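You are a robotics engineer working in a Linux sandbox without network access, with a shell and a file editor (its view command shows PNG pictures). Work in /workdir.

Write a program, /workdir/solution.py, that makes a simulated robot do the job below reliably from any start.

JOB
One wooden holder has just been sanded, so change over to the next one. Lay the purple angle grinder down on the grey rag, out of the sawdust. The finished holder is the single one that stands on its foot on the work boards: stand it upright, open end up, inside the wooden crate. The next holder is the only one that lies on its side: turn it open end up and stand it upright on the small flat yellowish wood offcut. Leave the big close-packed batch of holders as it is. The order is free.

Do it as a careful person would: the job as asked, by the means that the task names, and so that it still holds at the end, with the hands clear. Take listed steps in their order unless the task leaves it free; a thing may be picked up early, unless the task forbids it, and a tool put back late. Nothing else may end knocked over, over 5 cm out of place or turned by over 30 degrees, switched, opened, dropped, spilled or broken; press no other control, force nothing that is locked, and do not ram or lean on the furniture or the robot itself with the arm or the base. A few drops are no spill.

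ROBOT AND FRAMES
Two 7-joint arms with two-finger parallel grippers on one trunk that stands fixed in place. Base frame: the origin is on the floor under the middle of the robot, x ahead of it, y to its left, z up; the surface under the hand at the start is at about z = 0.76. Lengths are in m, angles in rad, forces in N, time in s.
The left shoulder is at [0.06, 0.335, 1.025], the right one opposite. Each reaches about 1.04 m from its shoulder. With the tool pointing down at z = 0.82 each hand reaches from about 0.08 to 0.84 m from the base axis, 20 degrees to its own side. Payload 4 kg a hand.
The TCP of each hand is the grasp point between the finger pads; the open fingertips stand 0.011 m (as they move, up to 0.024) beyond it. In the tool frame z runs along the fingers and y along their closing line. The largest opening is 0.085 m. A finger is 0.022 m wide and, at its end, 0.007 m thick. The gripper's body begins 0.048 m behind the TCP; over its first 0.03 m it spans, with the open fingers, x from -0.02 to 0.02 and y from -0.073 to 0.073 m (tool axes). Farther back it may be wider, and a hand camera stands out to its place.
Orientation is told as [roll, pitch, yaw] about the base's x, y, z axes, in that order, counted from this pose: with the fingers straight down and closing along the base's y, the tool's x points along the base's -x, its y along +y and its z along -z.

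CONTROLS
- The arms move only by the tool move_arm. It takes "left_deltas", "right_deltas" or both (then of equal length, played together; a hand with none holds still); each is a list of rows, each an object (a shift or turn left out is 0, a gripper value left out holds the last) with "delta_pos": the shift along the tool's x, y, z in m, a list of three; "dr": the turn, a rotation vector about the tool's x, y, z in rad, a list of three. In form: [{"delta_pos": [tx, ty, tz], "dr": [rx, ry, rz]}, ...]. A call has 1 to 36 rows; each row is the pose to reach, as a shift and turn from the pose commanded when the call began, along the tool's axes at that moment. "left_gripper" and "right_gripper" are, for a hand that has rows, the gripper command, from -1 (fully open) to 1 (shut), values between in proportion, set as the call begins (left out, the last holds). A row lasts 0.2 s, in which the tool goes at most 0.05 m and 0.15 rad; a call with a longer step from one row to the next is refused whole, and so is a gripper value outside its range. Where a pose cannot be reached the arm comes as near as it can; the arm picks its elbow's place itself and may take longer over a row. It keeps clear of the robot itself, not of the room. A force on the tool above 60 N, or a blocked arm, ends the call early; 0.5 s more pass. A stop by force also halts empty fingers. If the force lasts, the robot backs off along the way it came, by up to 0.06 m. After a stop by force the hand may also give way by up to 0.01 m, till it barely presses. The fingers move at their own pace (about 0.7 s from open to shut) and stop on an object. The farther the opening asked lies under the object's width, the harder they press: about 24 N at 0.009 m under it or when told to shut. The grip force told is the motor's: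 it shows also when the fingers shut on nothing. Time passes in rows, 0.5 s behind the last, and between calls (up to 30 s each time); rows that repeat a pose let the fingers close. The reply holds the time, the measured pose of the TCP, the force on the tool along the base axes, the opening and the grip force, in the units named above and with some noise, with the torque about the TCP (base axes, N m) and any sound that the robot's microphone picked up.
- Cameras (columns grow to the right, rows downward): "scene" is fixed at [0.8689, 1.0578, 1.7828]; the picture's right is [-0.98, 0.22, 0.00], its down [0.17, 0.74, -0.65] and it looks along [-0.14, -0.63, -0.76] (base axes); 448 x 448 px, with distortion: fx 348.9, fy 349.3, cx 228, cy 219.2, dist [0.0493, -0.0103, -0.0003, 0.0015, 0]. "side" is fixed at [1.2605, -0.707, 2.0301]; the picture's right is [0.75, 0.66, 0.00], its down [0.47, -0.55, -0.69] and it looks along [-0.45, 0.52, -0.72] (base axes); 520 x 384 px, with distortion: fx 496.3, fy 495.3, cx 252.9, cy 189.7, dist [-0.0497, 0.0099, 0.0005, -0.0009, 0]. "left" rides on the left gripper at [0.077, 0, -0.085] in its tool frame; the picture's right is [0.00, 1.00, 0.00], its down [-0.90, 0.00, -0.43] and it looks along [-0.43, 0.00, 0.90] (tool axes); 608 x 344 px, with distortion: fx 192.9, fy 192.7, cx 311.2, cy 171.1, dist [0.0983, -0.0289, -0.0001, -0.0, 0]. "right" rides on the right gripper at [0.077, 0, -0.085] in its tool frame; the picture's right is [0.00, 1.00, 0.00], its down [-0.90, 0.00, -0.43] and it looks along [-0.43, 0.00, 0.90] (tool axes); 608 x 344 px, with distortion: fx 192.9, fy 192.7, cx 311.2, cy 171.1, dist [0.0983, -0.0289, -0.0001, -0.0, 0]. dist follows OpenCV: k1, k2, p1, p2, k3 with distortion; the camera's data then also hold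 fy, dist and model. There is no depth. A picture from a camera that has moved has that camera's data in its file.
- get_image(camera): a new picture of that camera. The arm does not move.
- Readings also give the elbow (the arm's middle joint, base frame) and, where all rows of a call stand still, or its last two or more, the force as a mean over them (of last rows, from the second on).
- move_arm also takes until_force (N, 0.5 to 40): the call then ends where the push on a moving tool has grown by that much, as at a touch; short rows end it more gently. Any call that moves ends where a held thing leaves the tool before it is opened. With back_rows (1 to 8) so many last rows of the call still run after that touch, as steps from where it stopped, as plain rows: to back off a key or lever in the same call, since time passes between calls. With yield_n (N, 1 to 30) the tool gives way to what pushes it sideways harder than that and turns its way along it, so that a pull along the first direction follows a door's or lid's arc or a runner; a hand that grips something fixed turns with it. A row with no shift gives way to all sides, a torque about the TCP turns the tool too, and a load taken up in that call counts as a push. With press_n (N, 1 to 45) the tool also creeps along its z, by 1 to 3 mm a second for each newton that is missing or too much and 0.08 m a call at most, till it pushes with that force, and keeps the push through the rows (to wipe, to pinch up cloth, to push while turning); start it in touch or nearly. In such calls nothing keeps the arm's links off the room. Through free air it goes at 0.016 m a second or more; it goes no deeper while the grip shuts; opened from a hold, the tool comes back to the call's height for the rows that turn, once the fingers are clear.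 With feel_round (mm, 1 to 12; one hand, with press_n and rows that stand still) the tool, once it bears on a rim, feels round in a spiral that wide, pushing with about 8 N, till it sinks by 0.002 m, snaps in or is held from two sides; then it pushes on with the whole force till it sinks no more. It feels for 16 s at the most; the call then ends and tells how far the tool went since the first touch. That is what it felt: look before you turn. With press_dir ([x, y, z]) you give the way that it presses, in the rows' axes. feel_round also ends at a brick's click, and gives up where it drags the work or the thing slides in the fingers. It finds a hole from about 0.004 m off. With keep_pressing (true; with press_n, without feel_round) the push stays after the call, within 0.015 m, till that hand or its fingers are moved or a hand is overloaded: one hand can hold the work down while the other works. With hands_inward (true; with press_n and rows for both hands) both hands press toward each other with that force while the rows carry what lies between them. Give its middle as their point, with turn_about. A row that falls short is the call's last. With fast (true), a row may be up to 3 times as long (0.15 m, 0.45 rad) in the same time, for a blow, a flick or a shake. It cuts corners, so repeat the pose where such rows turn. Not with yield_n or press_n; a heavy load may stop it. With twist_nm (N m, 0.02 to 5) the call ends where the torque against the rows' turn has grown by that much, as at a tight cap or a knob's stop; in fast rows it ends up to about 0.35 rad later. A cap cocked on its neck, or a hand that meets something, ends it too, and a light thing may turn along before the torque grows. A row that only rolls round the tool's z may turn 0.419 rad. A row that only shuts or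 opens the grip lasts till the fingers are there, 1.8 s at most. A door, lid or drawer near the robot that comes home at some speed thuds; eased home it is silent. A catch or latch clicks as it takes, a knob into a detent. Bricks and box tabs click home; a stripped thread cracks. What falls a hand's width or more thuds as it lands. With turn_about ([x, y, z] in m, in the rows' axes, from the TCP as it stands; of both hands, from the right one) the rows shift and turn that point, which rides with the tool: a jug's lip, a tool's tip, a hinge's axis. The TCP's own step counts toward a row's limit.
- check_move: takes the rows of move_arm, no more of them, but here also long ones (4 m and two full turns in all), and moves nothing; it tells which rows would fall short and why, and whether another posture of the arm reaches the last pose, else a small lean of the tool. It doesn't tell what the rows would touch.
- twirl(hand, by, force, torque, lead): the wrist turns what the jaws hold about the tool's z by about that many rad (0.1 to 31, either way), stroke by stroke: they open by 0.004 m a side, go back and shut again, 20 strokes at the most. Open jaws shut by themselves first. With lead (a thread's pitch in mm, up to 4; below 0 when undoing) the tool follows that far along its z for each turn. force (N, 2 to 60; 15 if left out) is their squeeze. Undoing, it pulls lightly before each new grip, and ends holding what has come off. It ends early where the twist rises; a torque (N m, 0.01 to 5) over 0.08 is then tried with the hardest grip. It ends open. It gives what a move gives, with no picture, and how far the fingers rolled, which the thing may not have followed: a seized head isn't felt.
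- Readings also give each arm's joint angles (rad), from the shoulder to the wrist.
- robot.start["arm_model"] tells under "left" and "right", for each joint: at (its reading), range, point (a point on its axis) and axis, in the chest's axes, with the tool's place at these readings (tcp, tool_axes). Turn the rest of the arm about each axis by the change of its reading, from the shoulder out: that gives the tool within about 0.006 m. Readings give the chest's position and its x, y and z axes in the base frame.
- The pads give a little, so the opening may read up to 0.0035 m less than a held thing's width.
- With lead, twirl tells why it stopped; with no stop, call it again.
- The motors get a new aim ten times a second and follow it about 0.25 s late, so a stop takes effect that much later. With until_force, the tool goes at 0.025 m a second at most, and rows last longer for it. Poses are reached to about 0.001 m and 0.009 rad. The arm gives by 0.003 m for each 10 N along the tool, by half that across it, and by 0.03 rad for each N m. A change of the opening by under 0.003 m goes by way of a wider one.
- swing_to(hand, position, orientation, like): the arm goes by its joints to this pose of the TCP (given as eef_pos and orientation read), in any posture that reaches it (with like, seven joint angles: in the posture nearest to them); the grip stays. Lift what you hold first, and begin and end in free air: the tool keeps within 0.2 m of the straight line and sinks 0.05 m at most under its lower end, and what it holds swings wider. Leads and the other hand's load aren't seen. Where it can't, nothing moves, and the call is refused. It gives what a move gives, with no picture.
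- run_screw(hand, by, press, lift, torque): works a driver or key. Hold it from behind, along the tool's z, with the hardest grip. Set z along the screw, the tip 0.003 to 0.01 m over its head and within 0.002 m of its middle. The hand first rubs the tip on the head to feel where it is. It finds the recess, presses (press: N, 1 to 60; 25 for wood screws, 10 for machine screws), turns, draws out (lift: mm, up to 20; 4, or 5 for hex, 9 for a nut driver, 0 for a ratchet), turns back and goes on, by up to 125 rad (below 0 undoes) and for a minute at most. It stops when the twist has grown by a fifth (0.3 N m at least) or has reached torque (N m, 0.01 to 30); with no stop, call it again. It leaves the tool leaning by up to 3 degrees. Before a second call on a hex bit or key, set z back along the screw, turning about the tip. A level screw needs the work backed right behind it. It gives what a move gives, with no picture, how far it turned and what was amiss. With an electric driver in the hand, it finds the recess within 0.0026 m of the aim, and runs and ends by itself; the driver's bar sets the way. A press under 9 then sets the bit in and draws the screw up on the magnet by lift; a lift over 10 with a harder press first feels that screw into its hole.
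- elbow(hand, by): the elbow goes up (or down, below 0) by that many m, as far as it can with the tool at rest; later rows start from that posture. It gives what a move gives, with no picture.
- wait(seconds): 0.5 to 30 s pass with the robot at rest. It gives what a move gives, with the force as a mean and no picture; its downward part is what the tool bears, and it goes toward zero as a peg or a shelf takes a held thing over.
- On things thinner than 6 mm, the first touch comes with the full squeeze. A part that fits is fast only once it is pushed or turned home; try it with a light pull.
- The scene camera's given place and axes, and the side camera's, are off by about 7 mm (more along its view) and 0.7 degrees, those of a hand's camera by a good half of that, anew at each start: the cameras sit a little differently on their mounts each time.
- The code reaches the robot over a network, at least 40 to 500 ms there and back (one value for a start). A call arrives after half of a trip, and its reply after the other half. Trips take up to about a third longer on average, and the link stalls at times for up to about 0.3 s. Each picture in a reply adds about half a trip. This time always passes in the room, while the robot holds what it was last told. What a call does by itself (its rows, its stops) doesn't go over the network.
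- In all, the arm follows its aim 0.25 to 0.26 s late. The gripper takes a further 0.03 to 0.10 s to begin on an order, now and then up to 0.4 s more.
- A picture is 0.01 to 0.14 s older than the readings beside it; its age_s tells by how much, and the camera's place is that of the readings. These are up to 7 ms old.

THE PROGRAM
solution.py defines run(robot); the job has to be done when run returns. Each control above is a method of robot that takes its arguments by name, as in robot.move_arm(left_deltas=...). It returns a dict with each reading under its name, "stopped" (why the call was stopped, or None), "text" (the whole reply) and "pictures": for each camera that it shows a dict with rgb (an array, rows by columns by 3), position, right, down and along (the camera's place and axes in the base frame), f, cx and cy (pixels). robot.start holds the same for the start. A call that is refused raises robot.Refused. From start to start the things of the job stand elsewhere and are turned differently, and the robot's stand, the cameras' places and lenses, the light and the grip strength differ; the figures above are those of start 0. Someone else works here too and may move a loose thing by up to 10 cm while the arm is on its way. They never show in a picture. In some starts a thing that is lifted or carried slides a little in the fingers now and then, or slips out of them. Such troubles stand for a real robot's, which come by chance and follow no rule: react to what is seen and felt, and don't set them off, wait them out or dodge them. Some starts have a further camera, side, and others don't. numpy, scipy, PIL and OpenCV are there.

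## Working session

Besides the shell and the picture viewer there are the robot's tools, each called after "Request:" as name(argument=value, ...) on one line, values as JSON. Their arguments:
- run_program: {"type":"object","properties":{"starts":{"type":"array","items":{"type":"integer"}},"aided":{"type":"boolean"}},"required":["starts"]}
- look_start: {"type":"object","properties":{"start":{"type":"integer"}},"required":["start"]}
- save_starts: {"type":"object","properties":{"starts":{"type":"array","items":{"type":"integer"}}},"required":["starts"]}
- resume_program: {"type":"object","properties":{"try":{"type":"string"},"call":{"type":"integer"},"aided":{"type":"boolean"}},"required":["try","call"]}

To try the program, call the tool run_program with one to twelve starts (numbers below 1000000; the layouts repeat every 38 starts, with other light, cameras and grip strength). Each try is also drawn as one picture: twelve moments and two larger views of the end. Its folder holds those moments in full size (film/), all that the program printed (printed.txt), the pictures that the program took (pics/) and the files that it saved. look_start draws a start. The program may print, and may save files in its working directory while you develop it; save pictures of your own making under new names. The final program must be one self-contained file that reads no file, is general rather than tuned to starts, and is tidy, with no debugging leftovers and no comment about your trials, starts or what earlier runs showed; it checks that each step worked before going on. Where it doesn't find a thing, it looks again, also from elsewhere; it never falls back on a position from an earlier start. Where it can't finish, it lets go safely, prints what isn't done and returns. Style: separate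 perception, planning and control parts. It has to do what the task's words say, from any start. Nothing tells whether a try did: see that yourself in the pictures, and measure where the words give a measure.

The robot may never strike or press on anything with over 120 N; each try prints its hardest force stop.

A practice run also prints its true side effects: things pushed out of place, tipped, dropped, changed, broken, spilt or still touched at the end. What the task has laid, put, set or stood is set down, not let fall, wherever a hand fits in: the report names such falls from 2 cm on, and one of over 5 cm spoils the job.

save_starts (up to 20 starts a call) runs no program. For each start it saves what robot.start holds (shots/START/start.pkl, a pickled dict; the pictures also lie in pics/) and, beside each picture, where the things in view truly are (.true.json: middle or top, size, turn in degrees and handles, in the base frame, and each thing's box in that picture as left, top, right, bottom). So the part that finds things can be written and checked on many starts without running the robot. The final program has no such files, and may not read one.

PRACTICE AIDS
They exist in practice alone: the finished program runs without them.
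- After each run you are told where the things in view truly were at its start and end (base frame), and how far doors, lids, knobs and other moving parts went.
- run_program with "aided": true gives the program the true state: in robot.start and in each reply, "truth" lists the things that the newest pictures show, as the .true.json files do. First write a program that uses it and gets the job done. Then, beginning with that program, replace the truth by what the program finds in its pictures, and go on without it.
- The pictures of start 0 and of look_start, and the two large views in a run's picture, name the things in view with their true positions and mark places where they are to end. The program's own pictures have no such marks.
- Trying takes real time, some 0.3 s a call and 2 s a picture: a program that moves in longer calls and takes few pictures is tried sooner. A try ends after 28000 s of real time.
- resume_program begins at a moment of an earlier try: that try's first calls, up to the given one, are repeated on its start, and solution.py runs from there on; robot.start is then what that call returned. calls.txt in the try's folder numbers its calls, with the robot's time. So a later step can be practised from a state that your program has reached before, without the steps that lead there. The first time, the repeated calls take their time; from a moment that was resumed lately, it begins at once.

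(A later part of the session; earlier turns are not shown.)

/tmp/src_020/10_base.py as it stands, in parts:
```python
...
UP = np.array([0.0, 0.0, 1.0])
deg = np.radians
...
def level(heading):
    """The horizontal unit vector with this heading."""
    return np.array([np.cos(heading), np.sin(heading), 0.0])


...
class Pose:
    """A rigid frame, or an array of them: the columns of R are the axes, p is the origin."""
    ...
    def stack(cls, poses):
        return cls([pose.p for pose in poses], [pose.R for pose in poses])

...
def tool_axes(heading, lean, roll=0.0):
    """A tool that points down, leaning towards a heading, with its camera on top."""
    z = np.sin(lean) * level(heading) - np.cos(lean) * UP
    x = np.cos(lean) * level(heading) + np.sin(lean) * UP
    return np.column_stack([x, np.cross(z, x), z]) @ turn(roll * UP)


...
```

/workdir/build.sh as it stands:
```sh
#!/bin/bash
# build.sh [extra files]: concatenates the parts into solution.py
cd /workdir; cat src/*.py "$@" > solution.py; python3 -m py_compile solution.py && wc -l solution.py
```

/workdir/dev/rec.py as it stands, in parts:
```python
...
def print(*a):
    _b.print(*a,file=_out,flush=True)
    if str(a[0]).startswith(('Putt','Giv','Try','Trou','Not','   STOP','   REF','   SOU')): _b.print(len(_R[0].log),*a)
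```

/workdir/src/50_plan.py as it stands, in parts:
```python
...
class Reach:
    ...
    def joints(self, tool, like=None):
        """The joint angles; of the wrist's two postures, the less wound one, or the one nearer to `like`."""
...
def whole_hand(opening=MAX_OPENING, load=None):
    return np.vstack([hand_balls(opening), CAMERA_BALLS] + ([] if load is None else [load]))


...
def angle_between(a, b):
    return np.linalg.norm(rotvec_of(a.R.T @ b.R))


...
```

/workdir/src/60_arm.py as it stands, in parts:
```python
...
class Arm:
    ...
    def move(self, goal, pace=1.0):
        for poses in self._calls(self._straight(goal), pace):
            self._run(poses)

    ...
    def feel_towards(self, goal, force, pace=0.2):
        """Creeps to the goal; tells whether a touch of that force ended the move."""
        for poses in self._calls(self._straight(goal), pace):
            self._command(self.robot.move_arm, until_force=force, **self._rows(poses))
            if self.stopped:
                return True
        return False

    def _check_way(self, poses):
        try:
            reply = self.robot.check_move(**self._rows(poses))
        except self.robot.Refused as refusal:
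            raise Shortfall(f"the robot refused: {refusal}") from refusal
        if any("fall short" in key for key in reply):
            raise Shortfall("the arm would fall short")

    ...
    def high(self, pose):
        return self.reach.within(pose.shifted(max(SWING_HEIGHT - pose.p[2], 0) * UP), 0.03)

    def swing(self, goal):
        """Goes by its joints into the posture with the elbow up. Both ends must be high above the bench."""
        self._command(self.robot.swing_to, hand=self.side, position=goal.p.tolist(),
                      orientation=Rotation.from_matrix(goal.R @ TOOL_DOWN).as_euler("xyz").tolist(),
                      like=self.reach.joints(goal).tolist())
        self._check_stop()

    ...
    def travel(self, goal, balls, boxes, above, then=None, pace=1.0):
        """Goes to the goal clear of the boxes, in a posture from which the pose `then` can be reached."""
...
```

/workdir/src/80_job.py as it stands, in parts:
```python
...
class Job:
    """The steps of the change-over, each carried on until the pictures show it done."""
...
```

```bash
cd /workdir && sed -n 9,45p runs/023_start76/trace.txt | cut -c1-150; echo; sed -n 9,16p runs/023_start63/trace.txt | cut -c1-150; echo;  sed -n 9,48p runs/023_start58/trace.txt | cut -c1-150
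```

```text
  31 plan_holder (1.008,0.225,0.879 h-28 l60^) skew 0 -> [0.904 0.18  0.843] rest
  40 track 0.56 d[0, 0, 0] err[-2, 0, 2] tilt 0/0
  41 feel_towards False left 2mm (0.962,0.250,0.907 h-28 l60^)
  42 track 0.54 d[0, 0, 0] err[-2, 0, 2] tilt 0/0
  43 feel_towards False left 1mm (1.007,0.224,0.878 h-28 l60^)
  44 grasp 0.0686
  48 find 0.61 d[0, 0, -3] 0deg err[-2, 1, -1] tilt 0/0
Trouble with standing the finished holder in the crate: the finished holder has slipped out of the fingers.
  57 feel_towards True left 137mm (0.897,0.188,0.921 h-45 l61^)
  68 track 0.49 d[0, 1, 0] err[-4, -1, -10] tilt 0/None
  82 see finished 0.49 [0.899 0.153 0.816] err[-2, -1, 2] tilt 87/87
  82 plan_holder (0.867,0.132,0.826 h33 l42v) skew 0 -> [0.899 0.648 0.855] place
  92 track 0.46 d[1, 2, 0] err[-1, 1, 2] tilt 87/87
  93 feel_towards False left 1mm (0.835,0.112,0.870 h33 l42v)
  94 track 0.54 d[0, 0, 0] err[-1, 1, 2] tilt 87/87
  95 feel_towards False left 0mm (0.869,0.134,0.826 h34 l42v)
  96 grasp 0.0688
 100 find 0.57 d[0, 0, 1] 1deg err[0, 1, 2] tilt 86/87
 113 find 0.44 d[31, 9, 0] 0deg err[-1, 0, -1] tilt 0/1
 114 track 0.47 d[2, 0, 0] err[-2, -2, -10] tilt 0/None
Trouble with standing the finished holder in the crate: the holder cannot be put there as it is held.
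   STOP 119 move_arm stopped in row 16 (left hand): the held thing left the tool; the commanded pose is now the measured one
   SOUND 119 heard thud, thud
 125 track 0.50 d[0, 3, 0] err[-4, 0, -10] tilt 0/None
 183 see finished 0.55 [1.14  0.352 0.816] err[-4, -2, 2] tilt 87/87
Putting off standing the finished holder in the crate: the holder or the crate's floor is out of reach, and drawing the crate nearer does not help.
 189 find 0.07 d[1, 1, -3] 4deg err[-239, -76, 55] tilt 4/87
 189 plan_holder (0.640,0.801,0.815 h106 l23^) skew 4 -> [0.552 0.724 0.816] rest
 199 track 0.45 d[1, 0, 0] err[-1, 0, 2] tilt 87/87
 200 feel_towards False left 1mm (0.646,0.780,0.870 h106 l23^)
 201 track 0.44 d[0, 0, 0] err[-1, 0, 2] tilt 87/87
 202 feel_towards False left 1mm (0.640,0.801,0.815 h106 l23^)
 203 grasp 0.0638
 207 find 0.55 d[0, -1, 0] 0deg err[1, -2, 2] tilt 87/87
 216 find 0.54 d[0, 0, 0] 0deg err[1, -2, 2] tilt 87/87
 218 feel_towards True left 18mm (0.562,0.706,0.817 h120 l22^)
 221 track 0.49 d[-2, 2, 0] err[-1, 0, 2] tilt 87/87

  35 plan_holder (1.047,0.203,0.878 h-18 l65^) skew 4 -> [0.904 0.212 0.843] rest
  44 track 0.06 d[-6, 3, 0] err[-68, -5, 2] tilt 0/0
Trouble with standing the finished holder in the crate: the finished holder is no longer where it was.
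  52 track 0.50 d[0, 4, 0] err[-6, 3, -10] tilt 0/None
  66 see finished 0.58 [1.116 0.208 0.843] err[-3, 1, 2] tilt 0/0
Putting off standing the finished holder in the crate: the holder or the crate's floor is out of reach, and drawing the crate nearer does not help.
  67 plan_holder (0.639,0.801,0.815 h110 l23^) skew 0 -> [0.52  0.82  0.816] rest
  77 track 0.47 d[1, 0, 0] err[-2, 0, 2] tilt 87/87

  35 plan_holder (0.899,0.110,0.885 h-22 l45^) skew 0 -> [0.932 0.684 0.855] place
  39 track 0.48 d[0, 0, 0] err[-2, 0, 2] tilt 0/0
  40 feel_towards False left 1mm (0.860,0.125,0.929 h-22 l45^)
  41 track 0.48 d[0, 0, 0] err[-2, 0, 2] tilt 0/0
  42 feel_towards False left 1mm (0.898,0.110,0.885 h-21 l45^)
  43 grasp 0.0726
  47 find 0.49 d[3, -1, -27] 0deg err[-2, 0, 1] tilt 0/0
Trouble with standing the finished holder in the crate: the holder has slid to the ends of the fingers.
  49 feel_towards True left 128mm (0.899,0.111,0.912 h-21 l45^)
  58 track 0.47 d[-1, 0, 0] err[-4, -2, -10] tilt 0/None
  78 see finished 0.52 [0.903 0.11  0.843] err[-1, 1, 2] tilt 0/0
  78 plan_holder (0.903,0.110,0.885 h-22 l45^) skew 0 -> [0.932 0.684 0.855] place
  83 track 0.46 d[-1, 0, 0] err[-2, 0, 2] tilt 0/0
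  84 feel_towards False left 1mm (0.862,0.125,0.927 h-21 l45^)
  85 track 0.47 d[0, 0, 0] err[-3, 0, 2] tilt 0/0
  86 feel_towards False left 1mm (0.901,0.109,0.886 h-21 l45^)
  87 grasp 0.0727
  91 find 0.58 d[1, 0, -1] 0deg err[-2, 1, 2] tilt 0/0
   STOP 97 move_arm stopped in row 10 (left hand): the held thing left the tool; the commanded pose is now the measured one
   SOUND 97 heard thud
Trouble with standing the finished holder in the crate: the arm was stopped: stopped in row 10 (left hand): the held thing left the tool; the commande
 102 track 0.49 d[-2, 0, 0] err[-5, -1, -10] tilt 0/None
 114 see finished 0.56 [0.732 0.281 0.816] err[-2, -1, 2] tilt 87/87
 114 plan_holder (0.732,0.281,0.816 h-11 l7^) skew 0 -> [0.712 0.404 0.816] rest
 122 track 0.48 d[0, 1, 0] err[-3, -1, 2] tilt 87/87
 123 feel_towards False left 1mm (0.725,0.282,0.876 h-11 l7^)
 124 track 0.44 d[0, 1, 0] err[-3, 0, 2] tilt 87/87
 125 feel_towards False left 1mm (0.731,0.282,0.816 h-11 l7^)
 126 grasp 0.0693
 130 find 0.51 d[1, 0, 0] 1deg err[-1, 1, 3] tilt 89/87
 139 find 0.50 d[0, 0, 0] 1deg err[-1, 1, 3] tilt 86/86
 141 feel_towards True left 20mm (0.710,0.405,0.819 h-31 l6^)
 144 track 0.50 d[-2, 0, 0] err[-3, 1, 2] tilt 87/87
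 144 plan_holder (0.678,0.423,0.827 h-31 l37v) skew 0 -> [0.95  0.705 0.855] place
 156 track 0.45 d[1, 1, 0] err[-2, 2, 2] tilt 87/87
 157 feel_towards False left 2mm (0.649,0.444,0.876 h-30 l37v)
 158 track 0.45 d[0, 0, 0] err[-2, 2, 2] tilt 87/87
 159 feel_towards False left 1mm (0.679,0.424,0.827 h-31 l37v)
 160 grasp 0.0687
 164 find 0.59 d[2, -1, 0] 1deg err[0, 0, 2] tilt 88/87
```

View /workdir/runs/023_start76/film.png

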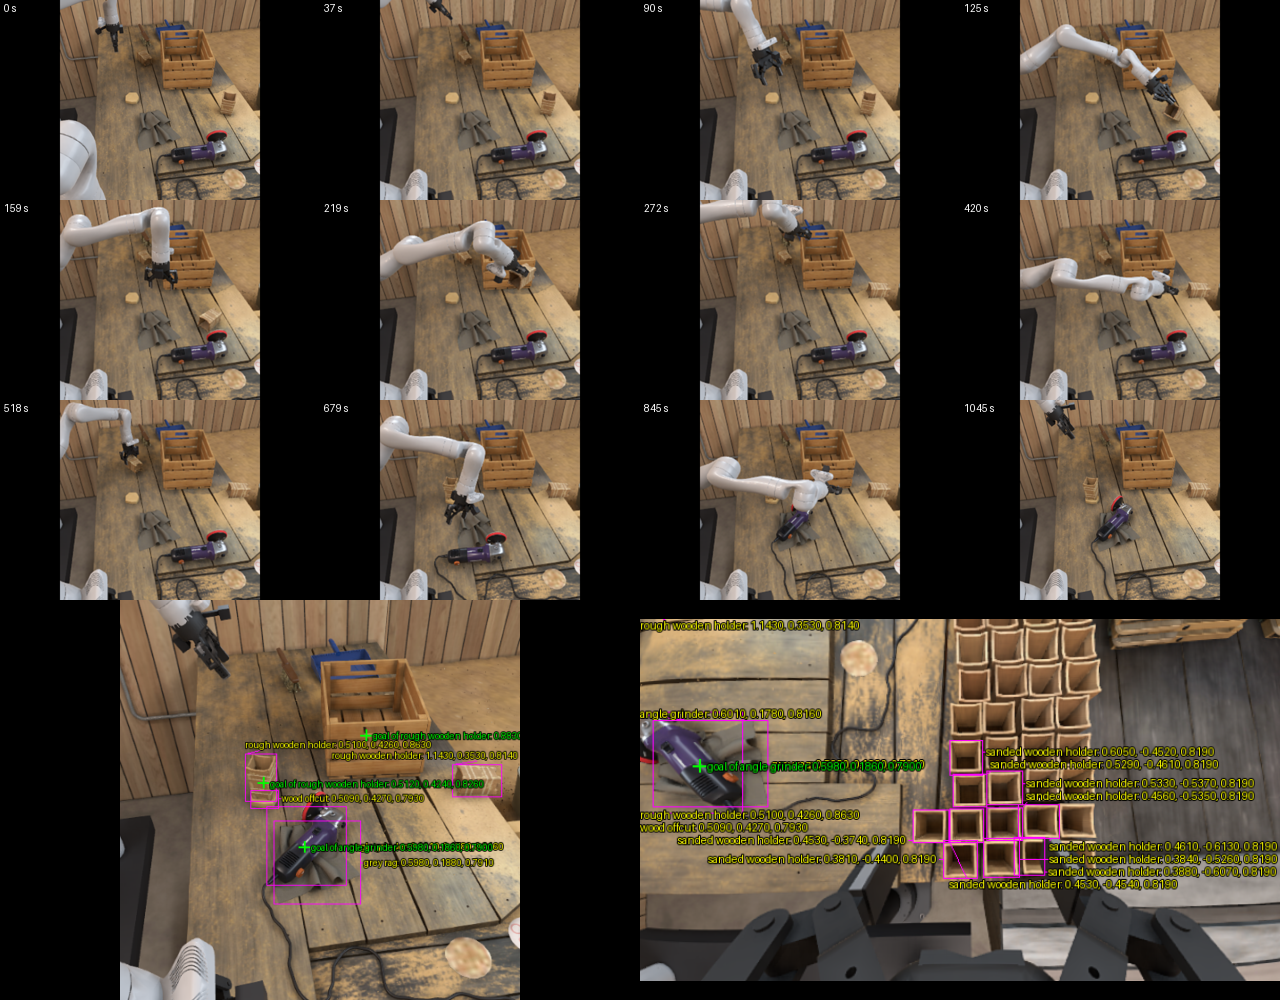

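```bash
cd /workdir && cat > dev/stretch.py <<'EOF'


# ---- dev tail: how far does the arm stretch
def _work(self):
    for arm in (self.arm, self.idle_arm): arm.move(arm.high(arm.pose))
    for arm in (self.idle_arm, self.arm): arm.swing(arm.home)
    arm = self.arm; R = arm.reach; full = R.upper + R.fore + R.hand
    for heading, dip, side in ((0.0, 7, 0), (0.0, 11, 0), (0.0, 8, 12)):
        d = np.cos(deg(dip)) * level(heading) - np.sin(deg(dip)) * UP
        axes = tool_axes(heading + deg(side), deg(90 - dip))
        at = lambda m: Pose(R.shoulder + (R.upper + R.fore - m) * d + R.hand * axes[:, 2], axes)
        arm.travel(at(0.09), whole_hand(), [], 0.0)
        R.farthest += 0.03
        for m in (0.008, 0.005, 0.003, 0.002, 0.001, 0.0, -0.003, -0.01):
            try: arm._check_way(Pose.stack([at(m)])); c = 'ok'
            except Shortfall: c = 'short'
            try: t = arm.feel_towards(at(m), 4.0)
            except Trouble as e: t = e
            print('Try', dip, side, m, c, t, arm.stopped, ((arm.pose.p - at(m).p) * 1000).round(1), round(np.degrees(angle_between(arm.pose, at(m))), 1), arm.joints.round(2), arm.force)
        R.farthest -= 0.03
        arm.move(at(0.09), 0.4)
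Job.work=_work
EOF
./build.sh dev/rec.py dev/stretch.py
```

```text
2628 solution.py
```

Request:
run_program(starts=[20], aided=true)

```text
start 20: the program ran to its end; ended at 83 s after 63 calls; force stops 0; side effects: none; picture: runs/024_start20/film.png
truly, at the start (base frame, m): angle grinder middle [0.764, -0.038, 0.816], turned -4.0 degrees; grey rag middle [0.6, 0.189, 0.795]; rough wooden holder middle [0.901, 0.11, 0.841], turned 68.0 degrees; crate top [0.933, 0.705, 0.794], turned 4.0 degrees; rough wooden holder middle [0.635, 0.82, 0.814], turned -160.0 degrees; wood offcut middle [0.552, 0.607, 0.793], turned 123.0 degrees; speed dial middle [0.689, -0.068, 0.807], turned to 90.0 degrees (shut 0.0, open 180.0)
truly, at the end (base frame, m): angle grinder middle [0.764, -0.038, 0.816], turned -4.0 degrees; grey rag middle [0.6, 0.189, 0.795]; rough wooden holder middle [0.901, 0.11, 0.841], turned 68.0 degrees; crate top [0.933, 0.705, 0.794], turned 4.0 degrees; rough wooden holder middle [0.635, 0.82, 0.814], turned -160.0 degrees; wood offcut middle [0.552, 0.607, 0.793], turned 123.0 degrees; wooden crate middle [0.933, 0.705, 0.887], turned 4.0 degrees; sanded wooden holder middle [0.453, -0.454, 0.819], turned 91.0 degrees; sanded wooden holder middle [0.381, -0.44, 0.819], turned -89.0 degrees; sanded wooden holder middle [0.456, -0.535, 0.819], turned 0.0 degrees; sanded wooden holder middle [0.529, -0.461, 0.819], turned -180.0 degrees; sanded wooden holder middle [0.453, -0.374, 0.819], turned 179.0 degrees; sanded wooden holder middle [0.384, -0.526, 0.819], turned 0.0 degrees; mounted sanding disc middle [0.885, 0.028, 0.832], turned -4.0 degrees; sanded wooden holder middle [0.533, -0.537, 0.819], turned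 -90.0 degrees; sanding pad middle [0.885, 0.017, 0.831], turned to -0.0 degrees (shut 0.0, open 360.0)
truly, parts that move: speed dial turns from 0 (shut) to 180 (open) degrees: 90 at the start, 90 to 90 on the way, 90 at the end; sanding pad turns from 0 (shut) to 360 (open) degrees: -0 at the start, -0 to -0 on the way, -0 at the end
] [-0.3 -0.2 -0.2]
18 Try 7 0 0.001 ok False None [-0.3  0.3  0.5] 0.4 [-0.01  1.68 -0.34  0.04  0.2  -0.03  0.14] [ 0.  -0.1  0. ]
20 Try 7 0 0.0 ok False None [-1.8  0.3 -0.5] 0.4 [-0.02  1.68 -0.36  0.05  0.22 -0.03  0.14] [ 0.3  0.6 -0.1]
22 Try 7 0 -0.003 short False None [-4.6  0.3  0.1] 0.3 [-0.02  1.68 -0.36  0.05  0.22 -0.03  0.14] [ 0.5  0.2 -0.8]
24 Try 7 0 -0.01 short False None [-11.7   0.2   0.7] 0.3 [-0.02  1.68 -0.36  0.05  0.22 -0.03  0.14] [-0.5  0.3  0.4]
29 Try 11 0 0.008 ok False None [-0.2 -0.3 -1.2] 0.3 [-0.04  1.66 -0.27  0.27  0.05 -0.15  0.23] [ 0.2 -0.4 -1.2]
31 Try 11 0 0.005 ok False None [ 0.3  1.6 -0.6] 0.3 [-0.04  1.69 -0.3   0.19  0.11 -0.11  0.2 ] [ 0.9  0.1 -0.3]
33 Try 11 0 0.003 ok False None [-0.8 -1.7  1.2] 0.4 [-0.02  1.7  -0.26  0.17  0.03 -0.1   0.24] [-0.3 -0.4  0.3]
35 Try 11 0 0.002 ok False None [ 0.5 -0.6  0.2] 0.2 [-0.02  1.74 -0.39  0.06  0.26 -0.04  0.13] [ 0.5 -0.3  0.1]
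37 Try 11 0 0.001 ok False None [-0.6  0.8  0.5] 0.2 [-0.02  1.74 -0.4   0.07  0.28 -0.04  0.12] [ 0.3  0.2 -0.7]
39 Try 11 0 0.0 ok False None [-1.5 -0.5 -0.1] 0.1 [-0.01  1.75 -0.39  0.04  0.28 -0.03  0.11] [ 0.  -0.5 -0.2]
41 Try 11 0 -0.003 short False None [-4.5 -0.2  0.7] 0.1 [-0.02  1.75 -0.38  0.06  0.28 -0.04  0.11] [0.6 0.3 0.4]
43 Try 11 0 -0.01 short False None [-11.5  -0.2   1.8] 0.1 [-0.02  1.75 -0.38  0.06  0.28 -0.04  0.11] [ 0.   0.2 -0.2]
48 Try 8 12 0.008 ok False None [ 0.4 -1.2 -1. ] 0.3 [-0.02  1.6  -0.09  0.26 -0.87 -0.27  0.92] [ 0.1  0.2 -0.2]
50 Try 8 12 0.005 ok False None [0.7 0.6 0.4] 0.4 [-0.02  1.63 -0.11  0.2  -0.96 -0.23  1.03] [-0.4  0.2  1. ]
52 Try 8 12 0.003 ok False None [-0.  -0.3  0.8] 0.4 [-0.02  1.66 -0.16  0.14 -1.08 -0.23  1.21] [ 0.1 -0.9  0.2]
54 Try 8 12 0.002 ok False None [-0.4  1.7  0.3] 0.4 [-0.02  1.66 -0.18  0.12 -1.11 -0.22  1.26] [-1.1 -0.3 -0.1]
56 Try 8 12 0.001 ok False None [-0.4 -1.5 -0.2] 0.4 [-0.01  1.7  -0.24  0.05 -1.18 -0.21  1.39] [-0.6 -0.4 -0.1]
58 Try 8 12 0.0 ok False None [-1.5  0.2 -1.1] 0.2 [-0.01  1.7  -0.25  0.03 -1.22 -0.2   1.44] [ 0.4 -0.8  0.5]
60 Try 8 12 -0.003 short False None [-4.4  0.2 -0.6] 0.1 [-0.01  1.7  -0.25  0.03 -1.22 -0.2   1.44] [0.2 0.2 0.4]
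62 Try 8 12 -0.01 short False None [-11.    0.4   1.7] 0.1 [-0.01  1.7  -0.25  0.04 -1.22 -0.2   1.44] [-0.4 -0.4 -0.6]
63 Not done: standing the finished holder in the crate.
63 Not done: pushing the crate back.
63 Not done: standing the next holder on the offcut.
63 Not done: laying the grinder on the rag.
```

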